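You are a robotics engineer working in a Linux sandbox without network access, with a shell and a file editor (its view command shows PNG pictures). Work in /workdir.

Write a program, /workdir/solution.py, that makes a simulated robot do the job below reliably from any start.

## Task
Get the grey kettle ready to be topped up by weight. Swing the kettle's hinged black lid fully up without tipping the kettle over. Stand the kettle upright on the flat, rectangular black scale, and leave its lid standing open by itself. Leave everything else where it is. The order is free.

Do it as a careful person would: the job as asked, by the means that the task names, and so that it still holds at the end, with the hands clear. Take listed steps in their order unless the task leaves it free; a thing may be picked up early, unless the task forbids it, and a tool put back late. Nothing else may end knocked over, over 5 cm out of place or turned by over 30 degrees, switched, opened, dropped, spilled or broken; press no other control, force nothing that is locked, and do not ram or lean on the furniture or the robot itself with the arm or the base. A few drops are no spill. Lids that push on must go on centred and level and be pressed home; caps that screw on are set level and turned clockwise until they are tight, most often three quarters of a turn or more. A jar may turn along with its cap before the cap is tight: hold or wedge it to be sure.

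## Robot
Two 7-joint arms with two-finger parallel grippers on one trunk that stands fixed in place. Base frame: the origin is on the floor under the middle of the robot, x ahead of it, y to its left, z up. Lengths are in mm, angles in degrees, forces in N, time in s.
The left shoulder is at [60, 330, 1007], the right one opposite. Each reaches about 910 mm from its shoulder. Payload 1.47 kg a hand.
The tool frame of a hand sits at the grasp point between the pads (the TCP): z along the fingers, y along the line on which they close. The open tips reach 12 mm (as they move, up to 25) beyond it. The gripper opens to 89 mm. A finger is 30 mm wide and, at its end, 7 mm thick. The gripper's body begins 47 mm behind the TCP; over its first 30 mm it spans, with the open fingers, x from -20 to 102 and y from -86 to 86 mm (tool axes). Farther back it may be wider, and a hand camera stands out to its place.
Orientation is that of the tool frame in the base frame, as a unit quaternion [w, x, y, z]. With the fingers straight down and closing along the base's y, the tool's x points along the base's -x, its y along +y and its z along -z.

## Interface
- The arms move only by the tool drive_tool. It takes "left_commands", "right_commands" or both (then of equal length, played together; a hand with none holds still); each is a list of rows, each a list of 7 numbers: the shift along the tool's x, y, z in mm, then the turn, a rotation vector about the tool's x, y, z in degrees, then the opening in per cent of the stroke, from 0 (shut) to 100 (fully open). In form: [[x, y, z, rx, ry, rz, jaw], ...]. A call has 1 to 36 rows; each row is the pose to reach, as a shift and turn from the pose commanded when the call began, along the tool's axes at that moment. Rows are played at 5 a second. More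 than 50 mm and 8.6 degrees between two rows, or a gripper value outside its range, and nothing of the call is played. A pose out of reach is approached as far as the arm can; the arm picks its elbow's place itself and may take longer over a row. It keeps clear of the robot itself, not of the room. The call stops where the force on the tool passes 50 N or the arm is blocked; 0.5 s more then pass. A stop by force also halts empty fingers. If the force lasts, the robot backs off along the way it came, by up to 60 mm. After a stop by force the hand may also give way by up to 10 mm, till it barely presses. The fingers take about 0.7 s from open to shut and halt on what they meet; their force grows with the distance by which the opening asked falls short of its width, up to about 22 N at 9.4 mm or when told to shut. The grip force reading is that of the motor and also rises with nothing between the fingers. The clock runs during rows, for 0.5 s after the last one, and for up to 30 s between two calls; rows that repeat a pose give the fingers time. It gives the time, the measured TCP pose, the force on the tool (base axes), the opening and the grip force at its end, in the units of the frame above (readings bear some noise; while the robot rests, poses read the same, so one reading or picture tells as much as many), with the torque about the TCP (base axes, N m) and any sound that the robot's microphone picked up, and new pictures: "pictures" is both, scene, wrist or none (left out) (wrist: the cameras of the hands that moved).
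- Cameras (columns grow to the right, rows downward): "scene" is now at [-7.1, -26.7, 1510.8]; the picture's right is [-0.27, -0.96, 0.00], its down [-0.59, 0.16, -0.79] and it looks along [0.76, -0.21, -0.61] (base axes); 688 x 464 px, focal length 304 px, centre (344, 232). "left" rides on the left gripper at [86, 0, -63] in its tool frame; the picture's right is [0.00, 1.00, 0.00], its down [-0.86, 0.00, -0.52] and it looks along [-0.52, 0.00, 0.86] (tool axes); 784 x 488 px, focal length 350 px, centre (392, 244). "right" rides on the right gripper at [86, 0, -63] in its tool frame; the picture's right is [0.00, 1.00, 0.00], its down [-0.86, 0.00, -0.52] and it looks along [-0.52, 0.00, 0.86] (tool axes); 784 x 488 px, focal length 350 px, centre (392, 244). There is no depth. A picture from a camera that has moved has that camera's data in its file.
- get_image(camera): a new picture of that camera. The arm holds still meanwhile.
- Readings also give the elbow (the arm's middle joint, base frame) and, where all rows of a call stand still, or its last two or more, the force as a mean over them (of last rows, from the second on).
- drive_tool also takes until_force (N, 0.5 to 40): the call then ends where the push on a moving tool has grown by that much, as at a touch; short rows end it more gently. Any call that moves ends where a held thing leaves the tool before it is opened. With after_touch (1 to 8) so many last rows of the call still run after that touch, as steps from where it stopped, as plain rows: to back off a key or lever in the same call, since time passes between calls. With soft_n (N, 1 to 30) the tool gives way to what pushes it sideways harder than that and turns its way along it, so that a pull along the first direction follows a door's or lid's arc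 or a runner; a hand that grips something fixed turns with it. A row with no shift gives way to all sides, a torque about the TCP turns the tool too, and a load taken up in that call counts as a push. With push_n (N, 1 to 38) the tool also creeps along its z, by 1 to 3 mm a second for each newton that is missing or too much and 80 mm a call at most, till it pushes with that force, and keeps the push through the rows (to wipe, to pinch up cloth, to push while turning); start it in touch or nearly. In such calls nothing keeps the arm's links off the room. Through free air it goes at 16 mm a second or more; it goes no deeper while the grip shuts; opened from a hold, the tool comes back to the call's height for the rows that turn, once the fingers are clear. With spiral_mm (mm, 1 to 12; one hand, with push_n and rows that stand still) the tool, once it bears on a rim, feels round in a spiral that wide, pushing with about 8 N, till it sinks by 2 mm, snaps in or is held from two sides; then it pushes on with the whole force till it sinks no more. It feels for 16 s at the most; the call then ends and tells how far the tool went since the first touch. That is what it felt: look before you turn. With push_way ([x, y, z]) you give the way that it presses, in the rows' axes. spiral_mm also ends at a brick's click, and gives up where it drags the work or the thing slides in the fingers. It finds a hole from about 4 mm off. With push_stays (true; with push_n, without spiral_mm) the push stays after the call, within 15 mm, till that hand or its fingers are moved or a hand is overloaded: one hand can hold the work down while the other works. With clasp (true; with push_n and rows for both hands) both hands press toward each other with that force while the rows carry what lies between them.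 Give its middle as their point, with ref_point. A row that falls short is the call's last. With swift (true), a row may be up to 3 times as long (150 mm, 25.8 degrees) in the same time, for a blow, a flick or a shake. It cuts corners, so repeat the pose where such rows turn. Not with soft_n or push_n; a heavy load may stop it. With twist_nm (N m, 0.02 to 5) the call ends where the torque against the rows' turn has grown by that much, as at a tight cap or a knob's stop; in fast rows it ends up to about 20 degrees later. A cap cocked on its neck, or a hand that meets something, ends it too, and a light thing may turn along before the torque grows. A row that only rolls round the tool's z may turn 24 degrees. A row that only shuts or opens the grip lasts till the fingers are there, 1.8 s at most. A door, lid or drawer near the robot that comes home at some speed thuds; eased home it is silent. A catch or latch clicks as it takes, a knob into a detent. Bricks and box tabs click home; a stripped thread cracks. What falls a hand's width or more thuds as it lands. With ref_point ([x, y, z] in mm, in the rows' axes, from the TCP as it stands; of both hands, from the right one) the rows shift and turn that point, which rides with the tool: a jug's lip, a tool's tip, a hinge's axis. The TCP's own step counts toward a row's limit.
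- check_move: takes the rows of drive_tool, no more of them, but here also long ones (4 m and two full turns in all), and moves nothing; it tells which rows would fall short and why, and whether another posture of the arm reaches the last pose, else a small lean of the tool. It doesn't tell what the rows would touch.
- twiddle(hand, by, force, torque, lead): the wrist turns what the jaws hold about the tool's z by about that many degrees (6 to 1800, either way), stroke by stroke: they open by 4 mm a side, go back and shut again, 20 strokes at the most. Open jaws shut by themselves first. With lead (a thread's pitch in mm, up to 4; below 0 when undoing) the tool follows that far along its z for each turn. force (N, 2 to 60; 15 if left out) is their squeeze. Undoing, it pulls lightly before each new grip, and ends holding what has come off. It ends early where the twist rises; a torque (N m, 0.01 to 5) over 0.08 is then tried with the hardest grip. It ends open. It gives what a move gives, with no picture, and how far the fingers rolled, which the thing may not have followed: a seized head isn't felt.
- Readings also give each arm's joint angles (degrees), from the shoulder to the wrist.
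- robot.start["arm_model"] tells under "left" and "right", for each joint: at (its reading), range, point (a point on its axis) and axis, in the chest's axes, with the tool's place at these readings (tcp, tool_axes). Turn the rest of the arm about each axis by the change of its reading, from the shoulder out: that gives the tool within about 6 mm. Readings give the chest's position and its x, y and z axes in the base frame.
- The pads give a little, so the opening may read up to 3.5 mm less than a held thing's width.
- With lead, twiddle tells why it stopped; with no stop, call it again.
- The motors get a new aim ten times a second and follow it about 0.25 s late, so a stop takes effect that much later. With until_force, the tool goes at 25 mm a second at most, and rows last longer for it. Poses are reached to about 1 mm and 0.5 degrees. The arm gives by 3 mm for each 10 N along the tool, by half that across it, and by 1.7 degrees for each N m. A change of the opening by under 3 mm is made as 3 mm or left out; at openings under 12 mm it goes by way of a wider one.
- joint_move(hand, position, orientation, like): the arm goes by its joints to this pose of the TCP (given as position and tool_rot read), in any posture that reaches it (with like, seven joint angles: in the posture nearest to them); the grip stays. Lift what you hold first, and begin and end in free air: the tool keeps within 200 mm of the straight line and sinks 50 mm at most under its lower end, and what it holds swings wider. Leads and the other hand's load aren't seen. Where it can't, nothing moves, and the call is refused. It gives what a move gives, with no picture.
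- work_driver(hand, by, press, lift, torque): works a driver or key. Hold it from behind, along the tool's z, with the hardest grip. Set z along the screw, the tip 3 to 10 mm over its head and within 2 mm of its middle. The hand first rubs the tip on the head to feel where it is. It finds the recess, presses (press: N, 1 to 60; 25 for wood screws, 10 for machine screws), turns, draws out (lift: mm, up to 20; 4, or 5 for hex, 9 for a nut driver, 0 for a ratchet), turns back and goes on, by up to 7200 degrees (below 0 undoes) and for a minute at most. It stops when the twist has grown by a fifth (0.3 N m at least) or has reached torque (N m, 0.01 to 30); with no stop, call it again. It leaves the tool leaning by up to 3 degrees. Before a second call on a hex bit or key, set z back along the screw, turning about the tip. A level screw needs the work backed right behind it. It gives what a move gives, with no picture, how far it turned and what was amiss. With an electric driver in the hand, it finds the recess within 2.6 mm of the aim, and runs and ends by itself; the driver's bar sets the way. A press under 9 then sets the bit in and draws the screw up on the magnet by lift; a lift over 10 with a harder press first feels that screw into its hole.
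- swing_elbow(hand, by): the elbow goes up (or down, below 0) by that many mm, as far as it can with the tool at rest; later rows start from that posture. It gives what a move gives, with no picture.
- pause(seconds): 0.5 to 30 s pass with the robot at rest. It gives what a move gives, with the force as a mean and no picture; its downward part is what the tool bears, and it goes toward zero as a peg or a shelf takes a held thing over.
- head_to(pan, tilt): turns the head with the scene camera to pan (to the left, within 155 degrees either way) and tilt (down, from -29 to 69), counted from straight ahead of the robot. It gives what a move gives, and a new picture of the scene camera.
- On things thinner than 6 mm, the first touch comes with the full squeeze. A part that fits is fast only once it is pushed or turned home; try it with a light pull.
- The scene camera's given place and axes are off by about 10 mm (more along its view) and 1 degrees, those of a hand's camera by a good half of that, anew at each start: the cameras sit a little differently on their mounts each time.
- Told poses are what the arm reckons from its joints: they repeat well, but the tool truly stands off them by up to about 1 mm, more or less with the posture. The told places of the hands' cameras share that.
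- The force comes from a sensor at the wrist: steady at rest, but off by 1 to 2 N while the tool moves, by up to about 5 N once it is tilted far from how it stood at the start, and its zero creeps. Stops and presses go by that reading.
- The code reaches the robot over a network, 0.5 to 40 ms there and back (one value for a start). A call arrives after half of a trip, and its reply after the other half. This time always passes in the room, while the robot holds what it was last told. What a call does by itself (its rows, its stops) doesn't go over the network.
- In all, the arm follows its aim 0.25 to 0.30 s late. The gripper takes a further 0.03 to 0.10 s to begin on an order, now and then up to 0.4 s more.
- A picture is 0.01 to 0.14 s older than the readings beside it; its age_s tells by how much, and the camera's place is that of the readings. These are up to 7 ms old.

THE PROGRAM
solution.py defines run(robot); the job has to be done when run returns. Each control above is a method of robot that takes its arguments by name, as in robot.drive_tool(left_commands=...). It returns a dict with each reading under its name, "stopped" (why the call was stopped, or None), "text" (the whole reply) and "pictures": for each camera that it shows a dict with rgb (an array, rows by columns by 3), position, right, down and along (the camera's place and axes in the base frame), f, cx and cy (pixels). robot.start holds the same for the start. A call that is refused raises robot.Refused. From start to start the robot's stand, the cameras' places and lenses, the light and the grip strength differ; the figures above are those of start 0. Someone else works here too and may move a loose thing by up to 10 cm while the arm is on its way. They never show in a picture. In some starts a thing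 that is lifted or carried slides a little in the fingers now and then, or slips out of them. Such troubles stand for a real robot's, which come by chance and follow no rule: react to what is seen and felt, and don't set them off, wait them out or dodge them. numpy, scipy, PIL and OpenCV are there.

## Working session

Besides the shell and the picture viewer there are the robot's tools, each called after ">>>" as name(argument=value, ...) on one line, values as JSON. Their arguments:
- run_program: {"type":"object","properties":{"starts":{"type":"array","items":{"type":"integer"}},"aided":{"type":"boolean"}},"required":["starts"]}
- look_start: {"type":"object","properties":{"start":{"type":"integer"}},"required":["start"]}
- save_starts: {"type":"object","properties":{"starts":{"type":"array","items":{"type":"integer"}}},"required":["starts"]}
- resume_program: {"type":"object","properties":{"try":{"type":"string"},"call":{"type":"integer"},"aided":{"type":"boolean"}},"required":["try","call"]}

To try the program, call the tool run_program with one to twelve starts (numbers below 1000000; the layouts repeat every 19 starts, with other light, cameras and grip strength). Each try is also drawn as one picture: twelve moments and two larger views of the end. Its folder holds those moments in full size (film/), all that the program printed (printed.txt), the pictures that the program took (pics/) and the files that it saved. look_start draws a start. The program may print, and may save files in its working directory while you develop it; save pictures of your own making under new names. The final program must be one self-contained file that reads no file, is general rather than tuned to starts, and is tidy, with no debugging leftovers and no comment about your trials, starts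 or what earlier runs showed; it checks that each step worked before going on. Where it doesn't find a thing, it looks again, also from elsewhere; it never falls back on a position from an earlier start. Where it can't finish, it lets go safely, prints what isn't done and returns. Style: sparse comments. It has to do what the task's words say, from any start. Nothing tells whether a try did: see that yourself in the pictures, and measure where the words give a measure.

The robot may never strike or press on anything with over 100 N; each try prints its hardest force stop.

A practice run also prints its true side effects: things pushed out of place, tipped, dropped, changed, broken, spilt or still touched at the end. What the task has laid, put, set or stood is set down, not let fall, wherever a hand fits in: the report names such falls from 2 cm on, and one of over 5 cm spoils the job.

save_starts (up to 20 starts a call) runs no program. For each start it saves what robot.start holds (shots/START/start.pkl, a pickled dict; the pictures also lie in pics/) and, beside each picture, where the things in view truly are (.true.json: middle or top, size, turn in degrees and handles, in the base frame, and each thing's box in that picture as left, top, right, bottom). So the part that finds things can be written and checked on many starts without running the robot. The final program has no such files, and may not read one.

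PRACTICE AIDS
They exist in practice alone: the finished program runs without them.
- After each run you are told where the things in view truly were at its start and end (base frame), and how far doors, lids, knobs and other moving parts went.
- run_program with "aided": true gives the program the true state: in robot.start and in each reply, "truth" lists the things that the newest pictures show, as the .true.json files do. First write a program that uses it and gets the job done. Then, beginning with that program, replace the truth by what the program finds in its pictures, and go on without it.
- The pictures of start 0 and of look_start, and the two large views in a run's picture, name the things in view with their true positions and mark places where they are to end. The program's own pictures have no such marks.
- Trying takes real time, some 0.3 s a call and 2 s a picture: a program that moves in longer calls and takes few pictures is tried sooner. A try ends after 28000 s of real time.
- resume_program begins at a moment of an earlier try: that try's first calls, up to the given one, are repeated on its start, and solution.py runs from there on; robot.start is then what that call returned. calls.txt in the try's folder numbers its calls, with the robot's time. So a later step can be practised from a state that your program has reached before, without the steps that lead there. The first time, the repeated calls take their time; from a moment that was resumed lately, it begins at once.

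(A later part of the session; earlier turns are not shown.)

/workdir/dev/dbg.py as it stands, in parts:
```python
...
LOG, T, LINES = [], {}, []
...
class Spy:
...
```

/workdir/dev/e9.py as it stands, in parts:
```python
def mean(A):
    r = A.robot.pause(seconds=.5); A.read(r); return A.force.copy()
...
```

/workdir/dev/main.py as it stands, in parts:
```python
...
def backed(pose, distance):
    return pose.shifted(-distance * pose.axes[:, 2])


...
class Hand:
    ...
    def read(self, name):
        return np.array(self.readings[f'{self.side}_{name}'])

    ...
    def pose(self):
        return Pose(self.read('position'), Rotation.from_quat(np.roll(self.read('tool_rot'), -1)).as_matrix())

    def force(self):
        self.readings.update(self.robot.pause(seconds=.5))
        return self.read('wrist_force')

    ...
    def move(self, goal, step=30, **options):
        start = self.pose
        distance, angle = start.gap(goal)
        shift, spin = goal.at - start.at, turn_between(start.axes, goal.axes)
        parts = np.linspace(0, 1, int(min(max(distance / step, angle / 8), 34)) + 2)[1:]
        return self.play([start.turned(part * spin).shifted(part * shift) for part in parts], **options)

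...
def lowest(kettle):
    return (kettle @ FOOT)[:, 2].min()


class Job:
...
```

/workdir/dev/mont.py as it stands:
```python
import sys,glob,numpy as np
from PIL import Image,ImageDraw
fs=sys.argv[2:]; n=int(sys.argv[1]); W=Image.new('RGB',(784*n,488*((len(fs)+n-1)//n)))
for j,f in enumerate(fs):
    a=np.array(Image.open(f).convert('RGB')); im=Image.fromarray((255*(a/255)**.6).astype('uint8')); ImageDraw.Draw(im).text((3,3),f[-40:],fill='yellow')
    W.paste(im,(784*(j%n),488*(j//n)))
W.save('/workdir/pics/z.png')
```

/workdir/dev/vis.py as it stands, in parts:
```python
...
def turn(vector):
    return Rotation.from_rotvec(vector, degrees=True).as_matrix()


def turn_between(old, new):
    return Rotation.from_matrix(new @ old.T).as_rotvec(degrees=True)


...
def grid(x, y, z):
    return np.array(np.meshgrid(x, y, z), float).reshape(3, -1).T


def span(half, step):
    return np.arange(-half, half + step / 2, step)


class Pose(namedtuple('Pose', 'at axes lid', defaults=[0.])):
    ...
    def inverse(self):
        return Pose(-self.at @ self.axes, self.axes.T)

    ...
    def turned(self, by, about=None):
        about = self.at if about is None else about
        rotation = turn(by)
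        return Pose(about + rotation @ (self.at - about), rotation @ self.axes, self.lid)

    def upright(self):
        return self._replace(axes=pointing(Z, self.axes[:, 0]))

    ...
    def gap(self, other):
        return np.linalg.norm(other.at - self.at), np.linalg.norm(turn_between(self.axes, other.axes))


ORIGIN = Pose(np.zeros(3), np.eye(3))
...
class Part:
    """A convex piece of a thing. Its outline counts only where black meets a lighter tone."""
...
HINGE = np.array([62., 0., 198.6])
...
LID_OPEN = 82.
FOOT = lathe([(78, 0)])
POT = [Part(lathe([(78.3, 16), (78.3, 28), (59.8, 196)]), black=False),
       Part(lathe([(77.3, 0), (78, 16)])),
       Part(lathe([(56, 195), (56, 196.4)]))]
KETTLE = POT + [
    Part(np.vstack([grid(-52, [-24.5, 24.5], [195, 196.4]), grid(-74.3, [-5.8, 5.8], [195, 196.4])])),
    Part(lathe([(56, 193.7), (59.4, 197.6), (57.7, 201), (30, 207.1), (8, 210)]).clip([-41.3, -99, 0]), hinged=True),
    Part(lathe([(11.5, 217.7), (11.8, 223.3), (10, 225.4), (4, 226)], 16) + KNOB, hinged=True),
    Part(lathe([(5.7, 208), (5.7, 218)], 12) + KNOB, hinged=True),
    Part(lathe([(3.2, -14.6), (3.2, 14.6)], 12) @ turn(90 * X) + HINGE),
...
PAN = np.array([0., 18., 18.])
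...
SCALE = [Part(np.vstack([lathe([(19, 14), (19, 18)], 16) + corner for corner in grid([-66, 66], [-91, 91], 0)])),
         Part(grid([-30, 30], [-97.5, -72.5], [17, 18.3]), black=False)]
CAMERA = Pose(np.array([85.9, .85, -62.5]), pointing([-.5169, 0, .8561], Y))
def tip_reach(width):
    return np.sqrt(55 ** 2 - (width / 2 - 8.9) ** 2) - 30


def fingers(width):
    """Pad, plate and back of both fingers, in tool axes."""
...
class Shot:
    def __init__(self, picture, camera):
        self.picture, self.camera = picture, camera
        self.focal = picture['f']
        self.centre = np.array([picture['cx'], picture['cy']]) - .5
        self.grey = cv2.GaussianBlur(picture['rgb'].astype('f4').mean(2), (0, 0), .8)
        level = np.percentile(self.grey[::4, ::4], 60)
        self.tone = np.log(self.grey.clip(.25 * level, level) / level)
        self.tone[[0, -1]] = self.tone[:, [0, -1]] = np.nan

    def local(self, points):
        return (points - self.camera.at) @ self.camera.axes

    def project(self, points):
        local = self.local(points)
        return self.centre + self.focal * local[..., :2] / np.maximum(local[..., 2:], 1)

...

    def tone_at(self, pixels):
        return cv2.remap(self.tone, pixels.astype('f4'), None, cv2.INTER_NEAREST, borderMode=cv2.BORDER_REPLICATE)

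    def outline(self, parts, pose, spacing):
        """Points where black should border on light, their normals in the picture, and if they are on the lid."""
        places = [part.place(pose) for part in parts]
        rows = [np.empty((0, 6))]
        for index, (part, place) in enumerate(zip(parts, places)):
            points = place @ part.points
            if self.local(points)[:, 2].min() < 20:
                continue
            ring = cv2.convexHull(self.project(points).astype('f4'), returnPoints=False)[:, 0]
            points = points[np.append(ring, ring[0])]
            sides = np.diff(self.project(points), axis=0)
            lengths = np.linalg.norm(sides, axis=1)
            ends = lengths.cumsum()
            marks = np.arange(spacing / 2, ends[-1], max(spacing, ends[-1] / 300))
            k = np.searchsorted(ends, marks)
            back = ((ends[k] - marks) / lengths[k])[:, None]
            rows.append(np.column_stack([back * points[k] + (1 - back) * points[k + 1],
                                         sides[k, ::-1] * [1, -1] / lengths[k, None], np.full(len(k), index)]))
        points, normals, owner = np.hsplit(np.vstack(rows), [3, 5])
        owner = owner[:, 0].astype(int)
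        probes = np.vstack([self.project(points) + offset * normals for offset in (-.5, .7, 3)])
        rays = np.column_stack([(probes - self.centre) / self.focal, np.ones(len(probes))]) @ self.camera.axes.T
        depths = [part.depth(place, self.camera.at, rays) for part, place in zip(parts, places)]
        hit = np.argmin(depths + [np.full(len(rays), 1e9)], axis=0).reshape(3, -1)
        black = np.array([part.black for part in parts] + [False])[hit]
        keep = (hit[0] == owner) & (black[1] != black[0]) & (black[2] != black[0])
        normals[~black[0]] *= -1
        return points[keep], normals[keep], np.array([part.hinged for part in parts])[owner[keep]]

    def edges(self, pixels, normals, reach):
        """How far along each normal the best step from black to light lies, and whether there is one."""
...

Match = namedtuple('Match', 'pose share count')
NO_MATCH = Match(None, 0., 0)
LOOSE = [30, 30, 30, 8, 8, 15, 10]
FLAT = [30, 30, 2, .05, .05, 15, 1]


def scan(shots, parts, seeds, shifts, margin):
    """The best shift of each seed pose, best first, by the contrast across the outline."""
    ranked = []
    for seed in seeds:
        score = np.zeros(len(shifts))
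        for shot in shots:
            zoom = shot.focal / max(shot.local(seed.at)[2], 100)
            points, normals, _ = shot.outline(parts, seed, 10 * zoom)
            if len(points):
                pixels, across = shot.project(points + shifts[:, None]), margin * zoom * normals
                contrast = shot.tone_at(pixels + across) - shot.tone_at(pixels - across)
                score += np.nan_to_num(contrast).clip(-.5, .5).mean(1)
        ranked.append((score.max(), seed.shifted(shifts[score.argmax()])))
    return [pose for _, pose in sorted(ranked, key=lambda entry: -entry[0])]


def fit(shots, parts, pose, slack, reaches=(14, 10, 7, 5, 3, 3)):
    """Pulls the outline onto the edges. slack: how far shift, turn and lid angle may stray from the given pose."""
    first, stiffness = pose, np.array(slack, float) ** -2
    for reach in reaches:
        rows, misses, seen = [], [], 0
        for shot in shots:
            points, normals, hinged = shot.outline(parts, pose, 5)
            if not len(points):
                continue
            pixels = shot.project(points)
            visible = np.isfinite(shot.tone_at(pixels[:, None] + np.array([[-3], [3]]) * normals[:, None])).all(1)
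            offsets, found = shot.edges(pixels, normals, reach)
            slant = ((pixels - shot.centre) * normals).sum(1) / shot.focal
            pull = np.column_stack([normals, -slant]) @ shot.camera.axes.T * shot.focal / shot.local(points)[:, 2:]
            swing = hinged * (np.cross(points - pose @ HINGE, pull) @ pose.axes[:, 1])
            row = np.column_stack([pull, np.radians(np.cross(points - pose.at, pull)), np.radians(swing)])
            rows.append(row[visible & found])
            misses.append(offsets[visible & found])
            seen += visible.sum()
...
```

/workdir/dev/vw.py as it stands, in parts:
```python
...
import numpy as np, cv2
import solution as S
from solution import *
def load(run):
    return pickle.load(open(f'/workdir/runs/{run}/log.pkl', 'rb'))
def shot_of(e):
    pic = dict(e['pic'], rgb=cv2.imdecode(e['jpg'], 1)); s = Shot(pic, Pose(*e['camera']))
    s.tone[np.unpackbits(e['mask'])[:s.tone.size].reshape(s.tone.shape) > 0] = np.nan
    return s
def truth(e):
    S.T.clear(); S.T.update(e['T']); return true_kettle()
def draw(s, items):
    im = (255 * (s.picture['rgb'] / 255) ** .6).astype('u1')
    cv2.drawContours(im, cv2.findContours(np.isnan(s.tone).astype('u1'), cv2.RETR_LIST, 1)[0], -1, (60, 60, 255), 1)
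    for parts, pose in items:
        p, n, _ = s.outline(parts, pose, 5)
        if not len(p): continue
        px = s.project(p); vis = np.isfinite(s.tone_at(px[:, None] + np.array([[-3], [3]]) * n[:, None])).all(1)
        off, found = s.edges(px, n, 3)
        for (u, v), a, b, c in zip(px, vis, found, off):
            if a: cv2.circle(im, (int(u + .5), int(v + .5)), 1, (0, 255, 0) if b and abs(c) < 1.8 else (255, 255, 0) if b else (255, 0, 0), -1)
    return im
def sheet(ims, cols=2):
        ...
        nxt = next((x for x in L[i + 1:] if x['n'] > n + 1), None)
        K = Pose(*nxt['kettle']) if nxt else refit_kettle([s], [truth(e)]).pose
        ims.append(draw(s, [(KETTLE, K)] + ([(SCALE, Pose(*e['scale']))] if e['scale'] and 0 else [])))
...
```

View /workdir/pics/z.png

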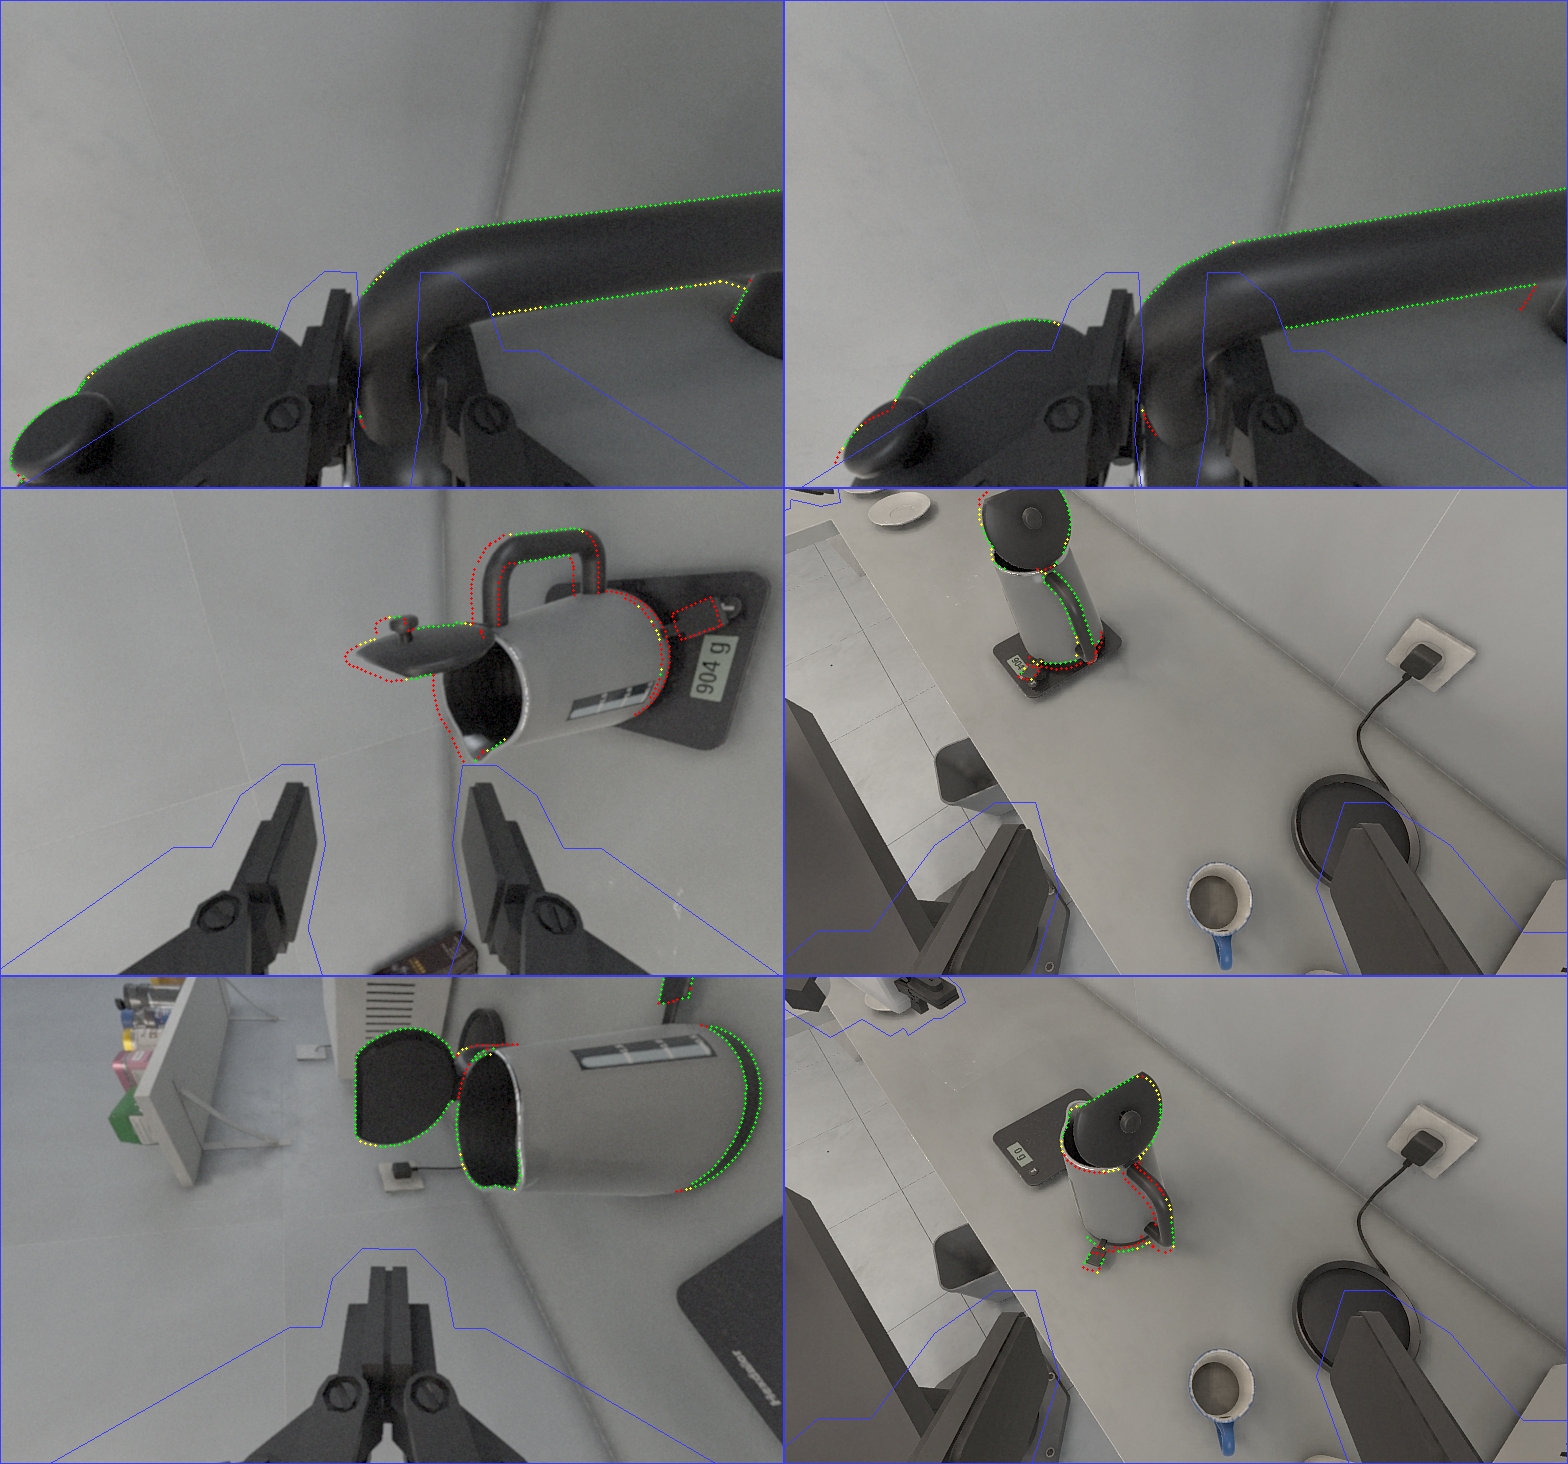

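```bash
cd /workdir && export OMP_NUM_THREADS=1 OPENBLAS_NUM_THREADS=1; cat > /tmp/h.py <<'E'
import sys; sys.path.insert(0, '/workdir/dev')
from vw import *
def full(e):
    k, l = e['T']['kettle'], e['T']['kettle lid']; v = np.array(l['axis']); v = v / np.linalg.norm(v)
    d = np.array(l['pivot']) - k['centre']; d = d - v * (d @ v); d /= np.linalg.norm(d)
    a = np.arctan2(30.1, 100.9); w = np.cross(v, d); z = d * np.cos(a) - w * np.sin(a)
    R = np.column_stack([np.cross(v, z), v, z]); return Pose(np.array(l['pivot']) - R @ HINGE, R, l['now'])
if __name__ == '__main__':
  for run in sys.argv[1:]:
    L = load(run); print(run)
    for i, e in enumerate(L):
        if e['side'] != 'left' or i + 1 == len(L): continue
        K = full(e); k = e['T']['kettle']
        if k['foot_top_z'][0] < 775 or L[i + 1]['side'] != 'right' or L[i+1]['n'] - e['n'] != 1 or e['camera'][0][2] > 1100: continue
        s = shot_of(e); r = shot_of(L[i + 1]); seed = Pose(*L[i + 1]['kettle']); out = []
        for shots, slack, sd in (([s], LOOSE, K), ([s], LOOSE[:6] + [.3], seed._replace(lid=82)), ([s], LOOSE[:6] + [.3], K), ([s, r], LOOSE[:6] + [.3], K), ([r], LOOSE[:6] + [.3], K)):
            m = fit(shots, KETTLE, sd, slack); t = K.inverse() @ m.pose
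            out.append('%d %5.1f %s' % (100 * m.share, lowest(m.pose) - k['foot_top_z'][0], turn_between(np.eye(3), t.axes)[:2]))
        print(e['n'], k['foot_top_z'][0], k['tilt'], (turn_between(K.upright().axes, K.axes) @ K.axes)[:2], 'was %.1f' % (lowest(seed) - k['foot_top_z'][0]), ' | '.join(out))
E
python3 /tmp/h.py 014_start26 014_start22 014_start12 014_start4
```

```text
014_start26
51 798.0 1 [ 0.6 -0.5] was 1.8 84   1.8 [-0.4 -0.1] | 85   0.3 [-0.4 -0.7] | 84   0.5 [-0.4 -0.7] | 76   0.8 [-0.4 -0.5] | 75  -0.7 [ 1.4 -0.3]
55 780.0 7 [-2.3 -6.4] was 11.4 84   5.0 [0.1 0.9] | 79   2.0 [-0.5 -0.2] | 77   2.3 [-0.4 -0.1] | 66   3.3 [-0.4  0.5] | 79   0.3 [0.4 0.7]
59 788.0 3 [-2.9 -2.6] was 2.6 77   3.1 [0.1 0.7] | 76   1.5 [-0.1 -0. ] | 76   1.8 [-0.1  0.1] | 66   2.8 [-0.   0.8] | 75  -2.3 [ 0.7 -0. ]
63 799.0 1 [-0. -1.] was 3.5 82   3.4 [-0.  1.] | 81  -0.1 [-0.7 -0.1] | 78   0.8 [-0.4  0.1] | 63   0.7 [-0.8  0.4] | 78  -2.7 [0.3 0.3]
67 797.0 1 [-0.6 -0.5] was -2.3 83   3.1 [0.3 0.6] | 69  -2.4 [0.8 1.3] | 79  -0.1 [-0.4 -0.4] | 64   0.5 [-0.3 -0.3] | 76  -0.7 [0.4 0.6]
71 799.0 2 [-1.1 -1.8] was 1.5 81   4.0 [0.6 1.1] | 80  -0.1 [ 0.  -0.3] | 79   0.2 [-0.  -0.1] | 68   0.8 [ 0.2 -0.3] | 67   0.8 [-0.6 -0.1]
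014_start22
51 786.0 6 [-2.9 -4.8] was 4.6 89   4.3 [0.1 0.3] | 90   2.9 [-0.  -0.2] | 90   3.0 [-0.  -0.2] | 76   2.8 [-0.2 -0.2] | 92  -1.4 [-0.7 -0.5]
55 798.0 0 [ 0.  -0.4] was 1.2 90   1.3 [-0.1  0.3] | 90  -0.4 [-0.3 -0.3] | 90  -0.1 [-0.2 -0.2] | 83  -0.2 [-0.3 -0.2] | 70   1.0 [-1.4  0. ]
59 799.0 0 [-0.   0.1] was 2.9 91   1.0 [-0.1 -0.2] | 92  -0.5 [-0.3 -0.8] | 93  -0.2 [-0.3 -0.7] | 66  -0.6 [-0.5 -0.6] | 81  -3.2 [-0.5 -0.1]
63 789.0 3 [-1.7 -2.4] was 3.4 90   3.5 [-0.1  0.5] | 90   1.9 [-0.3 -0.1] | 92   2.1 [-0.3  0. ] | 63   1.5 [-0.6  0.1] | 75  -3.2 [-0.8  0.4]
67 798.0 1 [-0.  -1.1] was 1.6 93   1.7 [-0.1  0.6] | 93   0.2 [-0.3  0.1] | 93   0.4 [-0.2  0.2] | 62  -0.1 [-0.7  0.3] | 79  -4.5 [-0.7  0.8]
71 798.0 0 [-0.  -0.4] was 0.2 87   0.5 [-0.  -0.2] | 87   0.2 [-0.1 -0.3] | 87   0.4 [-0.  -0.2] | 59   0.3 [-0.3 -0.2] | 72  -4.2 [-2.6 -0.8]
014_start12
66 801.0 0 [ 0.  -0.2] was 1.8 81   1.3 [0.1 0.5] | 70   2.3 [3.6 3.4] | 82  -0.5 [-0.2 -0.5] | 79  -0.4 [-0.3 -0.4] | 59   0.2 [-0.  -0.6]
70 789.0 3 [-2.3 -2.5] was 10.8 79   2.7 [-0.4  0.7] | 70  11.2 [3.5 3.9] | 81   0.5 [-0.7 -0.2] | 78   0.4 [-0.5 -0.2] | 82  -0.9 [-0.2  0.5]
74 790.0 2 [-1.1 -2.1] was 2.2 79   2.2 [-0.3  1. ] | 82   0.2 [-0.6  0.3] | 78   0.4 [-0.6  0.4] | 78   0.3 [-0.5  0.4] | 80  -2.9 [-0.3  0.5]
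78 792.0 3 [-0.  -2.3] was 1.5 79   1.5 [-0.3  0.5] | 84  -0.4 [-0.5 -0.2] | 81   0.0 [-0.6  0. ] | 82  -0.5 [-0.4 -0.1] | 82  -3.3 [-0.3  0. ]
82 800.0 0 [ 0.6 -0.2] was 1.3 81   1.1 [-0.4  0.7] | 81  -0.1 [-0.6 -0.3] | 83   0.3 [-0.6 -0.1] | 75   0.1 [-0.6 -0.1] | 70  -3.6 [-0.3  0.2]
86 789.0 3 [-1.7 -2.1] was 3.5 78   3.6 [0.  0.8] | 78   1.0 [-0.2 -0.1] | 79   1.2 [-0.1 -0.1] | 75   1.2 [-0.1  0. ] | 60  -1.2 [-2.4 -1.4]
90 797.0 1 [-0. -1.] was 2.0 80   1.9 [-0.3  1. ] | 77  -0.7 [-0.5 -0. ] | 80  -0.4 [-0.5  0.1] | 73  -0.6 [-0.4  0.1] | 71  -4.2 [-0.5  0.4]
94 796.0 1 [ 0.6 -1.3] was 2.6 81   2.6 [-0.3  1.3] | 79   0.1 [-0.5  0.3] | 82   0.4 [-0.5  0.4] | 75   0.3 [-0.4  0.5] | 70  -3.0 [-0.5  0.9]
014_start4
51 797.0 2 [-0.6 -1.8] was 5.5 79   5.5 [0.7 1.7] | 78   3.2 [0.5 0.8] | 79   3.3 [0.6 0.8] | 68   3.7 [0.4 1.1] | 92  -2.7 [-0.1  0.6]
55 795.0 1 [-0.6 -1.3] was 6.1 80   6.1 [0.6 1.3] | 84   3.8 [0.5 0.5] | 84   4.0 [0.4 0.5] | 59   3.2 [-0.1  0.3] | 78  -0.1 [0.2 0.4]
59 796.0 2 [-1.7 -0.1] was 4.4 80   4.4 [0.7 1.3] | 80   3.6 [0.5 0.4] | 83   3.6 [0.5 0.5] | 53   3.4 [0.3 0.8] | 78  -2.0 [0.1 0.4]
63 795.0 2 [-0.6 -1.8] was 6.3 84   6.1 [0.3 1.8] | 82   3.8 [0.2 0.8] | 81   3.9 [0.2 0.9] | 57   4.5 [-0.   1.2] | 64  -0.8 [-2.9 -0.4]
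```

```bash
cd /workdir && sed -n 70,78p runs/014_start24/calls.txt | cut -c1-200; cp solution.py /tmp/sol_014.py; cat > /tmp/p.py <<'E'


def run(robot):
    spy = Spy(robot); job = Job(spy); L = job.left; L.jaw = 0
    def show(tag):
        for c in ('left', 'right'): spy.get_image(camera=c)
        k, l = T['kettle'], T['kettle lid']; print(tag, L.pose.at, L.read('width'), L.force(), k['centre'], k['tilt'], k['yaw'], k['foot_top_z'], l['now'], T['kitchen scale pan']['top'])
    print(robot.start['text'][:600])
    show('slip')
    for i in range(3):
        L.move(backed(L.pose, 20), step=10); show('back')
E
cat dev/vis.py dev/main.py dev/dbg.py /tmp/p.py > solution.py
```

```text
70 118.9 s drive_tool
71 119.9 s pause
72 119.9 s get_image
73 122.0 s get_image
74 124.2 s drive_tool
75 125.2 s pause
76 126.5 s drive_tool
77 130.6 s drive_tool
78 132.5 s drive_tool
```

>>> resume_program(try="014_start24", call=74, aided=true)

```text
start 24: the program ran to its end; ended at 133 s after 15 calls; force stops 0; side effects: none; picture: runs/015_start24/film.png
truly, at the start (base frame, mm): kettle lid middle [603.0, -96.0, 972.0], turned to -0.0 degrees (shut 0.0, open 82.0); kettle middle [600.0, -124.0, 871.0], turned -96.0 degrees; kitchen scale pan top [642.0, 124.0, 791.0], turned -96.0 degrees
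truly, at the end (base frame, mm): kettle lid middle [543.0, -20.0, 975.0], turned to 2.9 degrees (shut 0.0, open 82.0); kettle middle [539.0, -47.0, 871.0], turned -97.0 degrees; kitchen scale pan top [644.0, 133.0, 791.0], turned -99.0 degrees; kettle switch middle [440.0, -60.0, 795.0], turned to 0.0 degrees (shut 0.0, open 14.0); kitchen scale tare button middle [533.0, 95.0, 792.0], slid to -0.0 (shut 0.0, open 2.0); kitchen scale middle [626.0, 135.0, 782.0], turned -99.0 degrees; mug middle [480.0, -422.0, 820.0], turned -131.0 degrees
truly, parts that move: kettle lid turns from 0 (shut) to 82 (open) degrees: -0 at the start, -0 to 81.9 on the way, 2.9 at the end; kitchen scale tare button slides from 0 (shut) to 2 (open) mm: -0 at the start, -0 to -0 on the way, -0 at the end; kettle switch turns from 0 (shut) to 14 (open) degrees: -0 at the start, -0 to -0 on the way, 0 at the end
time_s: 124.2
left_position: [539.5, -81.4, 985.0]
left_tool_rot: [0.433, -0.495, 0.568, -0.495]
left_wrist_force: [-0.8, -3.0, -1.3]
left_wrist_torque: [-0.05, 0.06, -0.09]
left_width: 0.0
left_grasp_force: 14.8
left_joint angles: [88.0, 19.3, -38.1, 120.4, -116.7, 46.1, 58.4]
left_elbow: [97.0, 195.9, 1270.1]
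right_position: [477.6, 112.6, 1222.0]
right_tool_rot: [-0.149, 0.852, 0.354, 0.356]
right_wrist_force: [0.0, -0.3, 0.6]
right_wrist_torque: [-0.03, 0.03, 0.02]
right_width: 88.8
right_grasp_force: 0.0
right_joint angles: [33.6, -4.4, 12.8, 100.8, -0.2, 38.1, 1.7]
right_elbow: [77.3, -3
slip [539.5 -81.4 985. ] 0.0 [-0.6 -3.  -1.3] [567.0, -48.0, 878.0] 4 -82.0 [770.0, 985.0] 2.9 [644.0, 130.0, 791.0]
back [520.  -78.6 986.7] 0.0 [-0.5 -3.4 -1.1] [552.0, -46.0, 877.0] 3 -89.0 [772.0, 981.0] 2.9 [644.0, 131.0, 791.0]
back [500.2 -75.4 988.8] 0.0 [ 0.1 -0.2  0.3] [539.0, -47.0, 871.0] 0 -97.0 [773.0, 969.0] 2.9 [644.0, 133.0, 791.0]
back [480.3 -72.4 990.5] 0.0 [ 0.  -0.3  0. ] [539.0, -47.0, 871.0] 0 -97.0 [773.0, 969.0] 2.9 [644.0, 133.0, 791.0]
```

```bash
cd /workdir && ls runs/015_start24/pics | grep png | head -12; python3 dev/mont.py 2 $(ls runs/015_start24/pics/*.png | grep -v scene | tail -8 | head -4)
```

```text
093_left.png
094_right.png
097_left.png
098_right.png
101_left.png
102_right.png
106_left.png
107_right.png
```

View /workdir/pics/z.png

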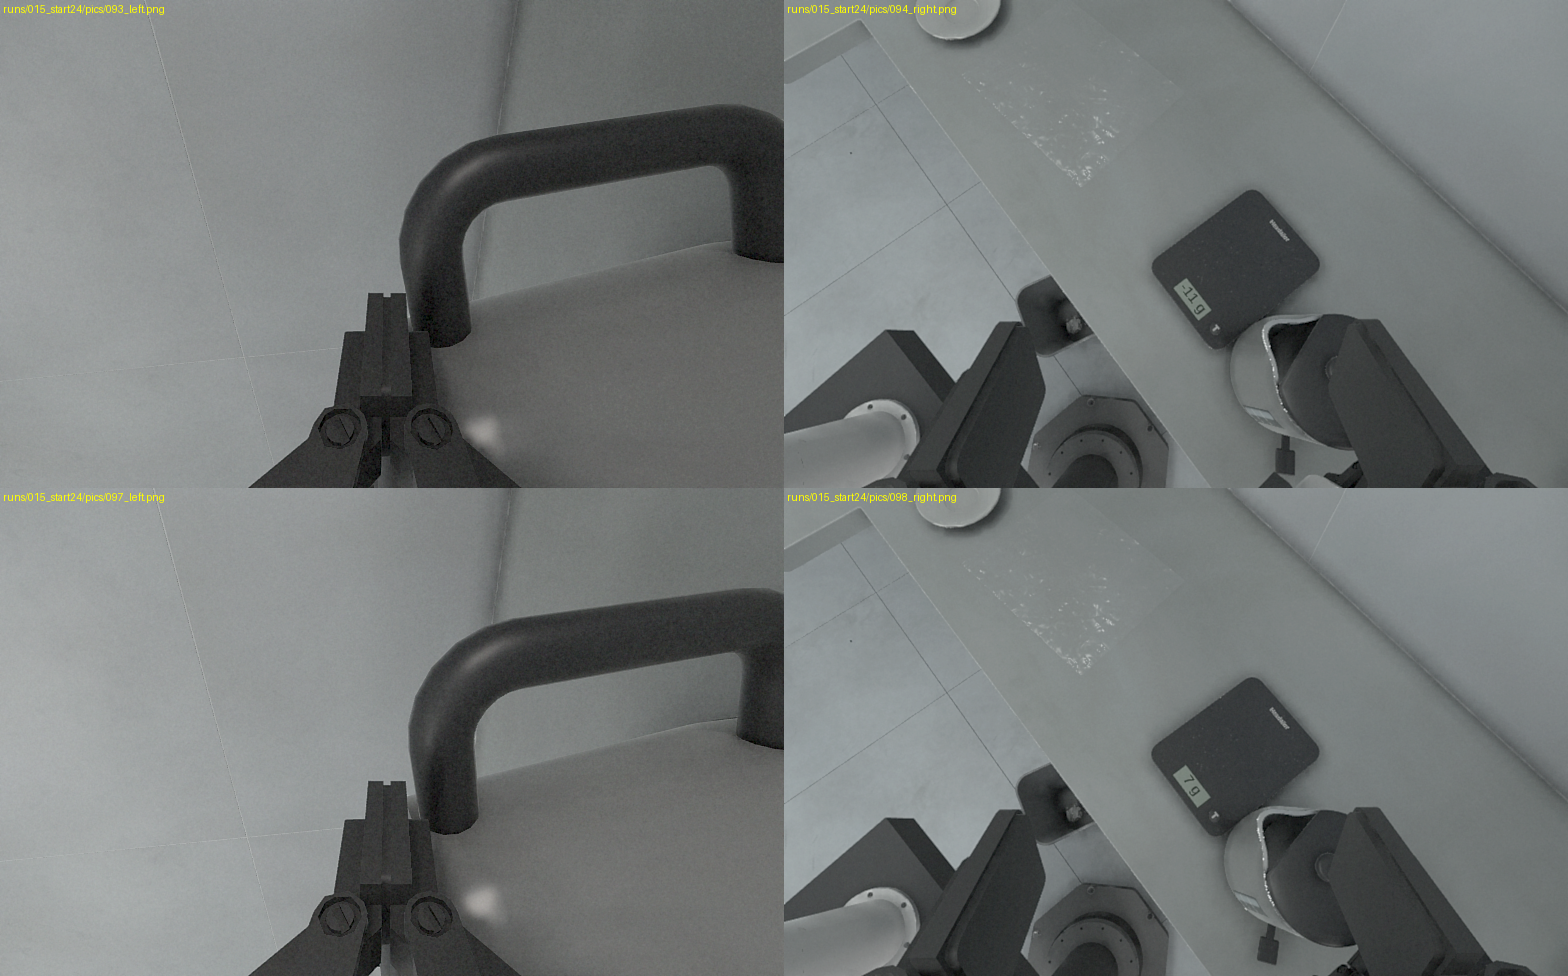

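```bash
cd /workdir/dev && cp vis.py vis1.py && cp main.py main1.py && python3 - <<'E'
s = open('vis.py').read()
s = s.replace("""        self.tone[[0, -1]] = self.tone[:, [0, -1]] = np.nan

""", """        self.tone[[0, -1]] = self.tone[:, [0, -1]] = np.nan
        self.backdrop = []

""")
s = s.replace('''    def tone_at(self''', '''    def against(self, parts, pose):
        """A copy that reckons with these parts standing in the background."""
        shot = copy(self)
        shot.backdrop = [(part, part.place(pose)) for part in parts]
        return shot

    def tone_at(self''')
s = s.replace("""        places = [part.place(pose) for part in parts]
        rows = [np.empty((0, 6))]
        for index, (part, place) in enumerate(zip(parts, places)):
""", """        placed = [(part, part.place(pose)) for part in parts]
        rows = [np.empty((0, 6))]
        for index, (part, place) in enumerate(placed):
""")
s = s.replace("for part, place in zip(parts, places)]\n        hit", "for part, place in placed + self.backdrop]\n        hit")
s = s.replace("black = np.array([part.black for part in parts] + [False])[hit]", "black = np.array([part.black for part, _ in placed + self.backdrop] + [False])[hit]")
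i = s.index("Match = namedtuple")
s = s[:i] + '''Match = namedtuple('Match', 'pose share count')
NO_MATCH = Match(None, 0., 0)

# How far a fit may stray from its seed: shift, turn and lid angle.
LOOSE = [30, 30, 30, 8, 8, 15, .5]
FLAT = [30, 30, 2, .05, .05, 15, 1]


def merit(match):
    return match.share * match.count


def scan(shot, parts, seeds, shifts, margin):
    """The best shift of each seed pose, best first, by the contrast across the outline."""
    ranked = []
    for seed in seeds:
        zoom = shot.zoom(seed.at)
        points, normals, _ = shot.outline(parts, seed, 10 * zoom)
        pixels, across = shot.project(points + shifts[:, None]), margin * zoom * normals
        score = np.zeros(len(shifts))
        if len(points):
            contrast = shot.tone_at(pixels + across) - shot.tone_at(pixels - across)
            score = np.nan_to_num(contrast).clip(-.5, .5).mean(1)
        ranked.append((score.max(), seed.shifted(shifts[score.argmax()])))
    return [pose for _, pose in sorted(ranked, key=lambda entry: -entry[0])]


def fit(shot, parts, pose, slack, reaches=(14, 10, 7, 5, 3, 3)):
    """Pulls the outline onto the picture's edges, and tells what share of it lies on them then."""
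    first, stiffness = pose, np.array(slack, float) ** -2
    for reach in reaches:
        points, normals, hinged = shot.outline(parts, pose, max(5, reach))
        if len(points) < 10:
            return NO_MATCH
        pixels = shot.project(points)
        visible = np.isfinite(shot.tone_at(pixels[:, None] + np.array([[-3], [3]]) * normals[:, None])).all(1)
        misses, found = shot.edges(pixels, normals, reach)
        slant = ((pixels - shot.centre) * normals).sum(1) / shot.focal
        pull = np.column_stack([normals, -slant]) @ shot.camera.axes.T * shot.focal / shot.local(points)[:, 2:]
        swing = hinged * (np.cross(points - pose @ HINGE, pull) @ pose.axes[:, 1])
        rows = np.column_stack([pull, np.radians(np.cross(points - pose.at, pull)), np.radians(swing)])
        rows, misses, step = rows[visible & found], misses[visible & found], np.zeros(7)
        strayed = np.r_[pose.at - first.at, turn_between(first.axes, pose.axes), pose.lid - first.lid]
        for _ in range(4):
            weighted = rows.T * .2 / (1 + (3 * (misses - rows @ step) / reach) ** 2)
            step = np.linalg.solve(weighted @ rows + np.diag(stiffness), weighted @ misses - stiffness * strayed)
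        pose = Pose(pose.at + step[:3], turn(step[3:6]) @ pose.axes, np.clip(pose.lid + step[6], 0, LID_OPEN))
    count = int((abs(misses - rows @ step) < 1.8).sum())
    return Match(pose, count / max(visible.sum(), 30), count)


def best_fit(shot, parts, seeds, slack, **options):
    return max((fit(shot, parts, seed, slack, **options) for seed in seeds), key=merit)


def fit_camera(picture, width):
    """Where a hand's camera truly sits in the tool frame, from how the fingers show in its picture."""
    shot = Shot(picture, CAMERA._replace(at=np.zeros(3)))
    shot.tone[int(shot.project(np.array([10, 0, tip_reach(width) - 29]) - CAMERA.at)[1]):] = np.nan
    parts = [Part(part.points - CAMERA.at) for part in fingers(width)]
    seeds = [ORIGIN.shifted(z * Z) for z in span(15, 6)]
    seeds = scan(shot, parts, seeds, grid(span(20, 2), span(16, 1), span(2, 2)), 1.3)
    match = best_fit(shot, parts, seeds, [20, 20, 20, .6, .6, .6, 1])
    return match._replace(pose=match.pose and match.pose.inverse().shifted(CAMERA.at) @ shot.camera)


def blocks_of(parts, pose):
    return [part.place(pose) @ part.points for part in parts]


def spun(pose, half, step):
    return [pose.turned(angle * Z) for angle in np.arange(-half, half + 1 - step * (half == 180), step)]


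def places_ahead(height):
    return [Pose(at, turn(-90 * Z)) for at in grid(np.arange(420, 900, 140), span(490, 140), height)]


def places_around(pose):
    return [pose.shifted(by) for by in grid([-70, 70], [-70, 70], 0)]


def refit_kettle(shot, seeds):
    """The kettle close to one of these poses, with its lid shut or open."""
    shifted = scan(shot, KETTLE, [seed._replace(lid=lid) for seed in seeds for lid in (0, LID_OPEN)],
                   grid(span(20, 5), span(20, 5), span(15, 5)), 5)
    rough = best_fit(shot, KETTLE, seeds[:1] + shifted[:3], LOOSE, reaches=(30, 20, 14, 10, 7, 5))
    return fit(shot, KETTLE, rough.pose, LOOSE, reaches=(7, 5, 3, 3)) if rough.pose else rough


def search_kettle(shot, seeds):
    """First the round pot alone, then the whole kettle in every direction."""
    pots = scan(shot, POT, seeds, grid(span(70, 10), span(70, 10), span(60, 20)), 7)[:2]
    seeds = [pose._replace(lid=lid) for pot in pots for pose in spun(pot, 180, 20) for lid in (0, LID_OPEN)]
    return refit_kettle(shot, scan(shot, KETTLE, seeds, grid(span(18, 6), span(18, 6), span(16, 8)), 6)[:3])


def search_scale(shot, seeds):
    seeds = [pose for seed in seeds for pose in spun(seed, 90, 15)]
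    return best_fit(shot, SCALE, scan(shot, SCALE, seeds, grid(span(70, 10), span(70, 10), 0), 8)[:6], FLAT)
'''
s = s.replace('''    def project(self, points):''', '''    def zoom(self, point):
        return self.focal / max(self.local(point)[2], 100)

    def project(self, points):''')
open('vis.py', 'w').write(s)
s = open('vw.py').read().replace("import solution as S\nfrom solution import *\n", '''sys.path.insert(0, '/workdir/dev')
from vis import *
np.set_printoptions(precision=1, suppress=True, linewidth=170)
''')
i, j = s.index('def truth(e)'), s.index('def draw')
s = s[:i] + '''def truth(e):
    k, l = e['T']['kettle'], e['T']['kettle lid']; v = np.array(l['axis']); v = v / np.linalg.norm(v)
    if k['tilt'] == 0:
        a = (np.arctan2(-v[0], v[1]) + np.radians(k['yaw'])) / 2; u = np.array([np.cos(a), np.sin(a), 0])
        o = (np.array(l['pivot']) - 58.3 * u + np.array(k['centre']) - 28.2 * u) / 2 - 3.3 * u; o[2] = k['foot_top_z'][0]
        return Pose(o, np.column_stack([u, np.cross(Z, u), Z]), l['now'])
    d = np.array(l['pivot']) - k['centre']; d = d - v * (d @ v); d /= np.linalg.norm(d)
    a = np.arctan2(30.1, 100.9); w = np.cross(v, d); z = d * np.cos(a) - w * np.sin(a)
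    R = np.column_stack([np.cross(v, z), v, z]); return Pose(np.array(l['pivot']) - R @ HINGE, R, l['now'])
def scale_truth(e):
    s = e['T']['kitchen scale pan']; R = turn(s['yaw'] * Z); return Pose(np.array(s['top']) - R @ PAN, R)
def lowest(k): return (k @ FOOT)[:, 2].min()
''' + s[j:]
s = s.replace("refit_kettle([s],", "refit_kettle(s,")
open('vw.py', 'w').write(s)
E
cat > b1.py <<'E'
from vw import *
import time, glob, os
rng = np.random.default_rng(int(sys.argv[2])); R = {}
for d in sorted(glob.glob('/workdir/runs/014_*'))[int(sys.argv[2])::2]:
    L = load(os.path.basename(d))
    for i, e in enumerate(L):
        K = truth(e); s = shot_of(e).against(SCALE, scale_truth(e)); c = K.inverse() @ s.camera.at; dist = np.linalg.norm(c - [0, 0, 150])
        held = e['side'] == 'left' and np.linalg.norm(c - [172, -63, 195]) < 30
        kind = 'held' if held else e['side'] + ('near' if dist < 330 else 'far') + ('S' if K.at[2] > 785 else '')
        if e['side'] == 'right' and c[1] < -100 and c[2] > 480 and c[0] < 30 and K.lid > 40: kind = 'watch'
        if sys.argv[1] != 'all' and kind != sys.argv[1] or kind == 'watch': continue
        for rep in range(3 if held and sys.argv[1] == 'held' else 1):
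            if held:
                seed = K.turned(K.axes @ [rng.uniform(-1, 4), rng.uniform(-1, 8), rng.uniform(-4, 4)], K @ [86, 0, 180]).shifted(K.axes @ [rng.uniform(-3, 3), rng.uniform(-8, 2), rng.uniform(-2, 2)])
                seeds = [seed] + [seed.turned(a * seed.axes[:, 1], seed @ [86, 0, 180]) for a in (-15, -10, -5, 5)]
            else:
                seed = K.turned(rng.normal(0, [1, 1, 3])).shifted(rng.normal(0, [7, 7, 4])); seeds = [seed] + spun(seed, 6, 12)
            seeds = [x._replace(lid=82 * (K.lid > 40)) for x in seeds]
            t = time.time(); m = refit_kettle(s, seeds); t = time.time() - t
            if not m.pose: print('none', d[-8:], e['n'], kind); continue
            r = [m.share, m.count, np.linalg.norm(m.pose @ [40, 0, 200] - K @ [40, 0, 200]), abs(lowest(m.pose) - e['T']['kettle']['foot_top_z'][0]), K.gap(m.pose)[1], abs(m.pose.lid - K.lid), t]
            R.setdefault(kind, []).append(r)
            if r[0] < .65 or r[2] > 8 or r[4] > 3: print(d[-8:], e['n'], kind, c.round(), np.round(r, 2).tolist())
for k, v in sorted(R.items()):
    v = np.array(v); print(k, len(v), 'share min %.2f med %.2f' % (v[:, 0].min(), np.median(v[:, 0])), 'med', np.median(v[:, 1:], 0), 'max', v[:, 2:].max(0))
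E
export OMP_NUM_THREADS=1 OPENBLAS_NUM_THREADS=1; (python3 b1.py all 0 > /tmp/a.txt 2>&1 & python3 b1.py all 1 > /tmp/b.txt 2>&1; wait; cat /tmp/a.txt /tmp/b.txt)
```

```text
4_start0 1 leftfar [-224. -367.  489.] [0.88, 86.0, 12.37, 14.35, 1.61, 0.0, 0.42]
_start21 22 leftfar [-339. -354.  523.] [0.67, 98.0, 19.33, 8.96, 1.69, 0.15, 0.44]
_start24 12 rightnear [ 23. -47. 312.] [0.79, 55.0, 19.32, 0.1, 9.97, 0.33, 1.22]
_start24 69 rightfar [-175.  -68.  549.] [0.79, 38.0, 10.73, 11.92, 5.01, 81.82, 0.52]
_start24 73 rightfarS [-159.  -69.  529.] [0.55, 24.0, 22.89, 17.61, 5.2, 81.69, 0.47]
_start24 131 rightfar [-147.  -59.  548.] [0.81, 61.0, 15.47, 17.64, 4.17, 81.75, 0.44]
_start29 42 leftnear [  84. -133.  200.] [0.63, 183.0, 1.62, 1.29, 1.65, 0.2, 1.1]
held 31 share min 0.73 med 0.85 med [186.    1.3   1.2   0.6   0.6   1.3] max [2.6 2.6 1.2 0.9 1.5]
leftfar 23 share min 0.67 med 0.88 med [171.    2.4   2.5   0.7   0.1   0.5] max [19.3 14.3  1.7  2.   0.5]
leftfarS 6 share min 0.90 med 0.94 med [211.5   2.    2.8   0.7   0.    0.4] max [5.  5.4 1.2 0.1 0.4]
leftnear 22 share min 0.63 med 0.85 med [297.5   1.2   0.8   0.6   0.1   0.6] max [3.2 3.1 1.7 0.2 1.1]
rightfar 17 share min 0.79 med 0.91 med [123.    5.1   2.7   0.7   0.1   0.4] max [15.5 17.6  5.  81.8  0.5]
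rightfarS 8 share min 0.55 med 0.95 med [89.   6.3  3.5  0.8  0.2  0.3] max [22.9 17.6  5.2 81.8  0.5]
rightnear 46 share min 0.73 med 0.94 med [215.5   1.4   0.5   0.4   0.1   0.6] max [19.3  2.8 10.   2.3  1.2]
_start12 63 rightfar [-213.  -47.  556.] [0.65, 22.0, 6.03, 5.17, 4.6, 0.1, 0.47]
_start12 67 rightfarS [-215.  -46.  526.] [0.6, 25.0, 2.35, 0.71, 0.72, 0.1, 0.51]
held 31 share min 0.72 med 0.83 med [178.    1.3   1.4   0.7   0.5   1.4] max [4.7 4.5 1.3 1.  1.5]
leftfar 17 share min 0.79 med 0.88 med [170.    1.6   1.5   0.4   0.1   0.5] max [6.3 2.7 0.8 0.2 0.6]
leftfarS 5 share min 0.90 med 0.92 med [208.    2.3   2.    0.5   0.    0.5] max [4.  3.5 0.7 0.1 0.5]
leftnear 18 share min 0.78 med 0.85 med [302.5   1.2   0.9   0.3   0.1   0.6] max [3.3 2.5 0.9 0.2 0.9]
rightfar 13 share min 0.65 med 0.91 med [124.    5.3   3.2   0.6   0.1   0.4] max [7.1 6.6 4.6 0.2 0.5]
rightfarS 6 share min 0.60 med 0.94 med [101.    6.1   2.9   0.6   0.2   0.4] max [6.4 8.2 1.1 0.2 0.5]
rightnear 29 share min 0.80 med 0.95 med [215.    0.7   0.7   0.3   0.1   0.6] max [1.9 1.5 1.  0.4 0.9]
```

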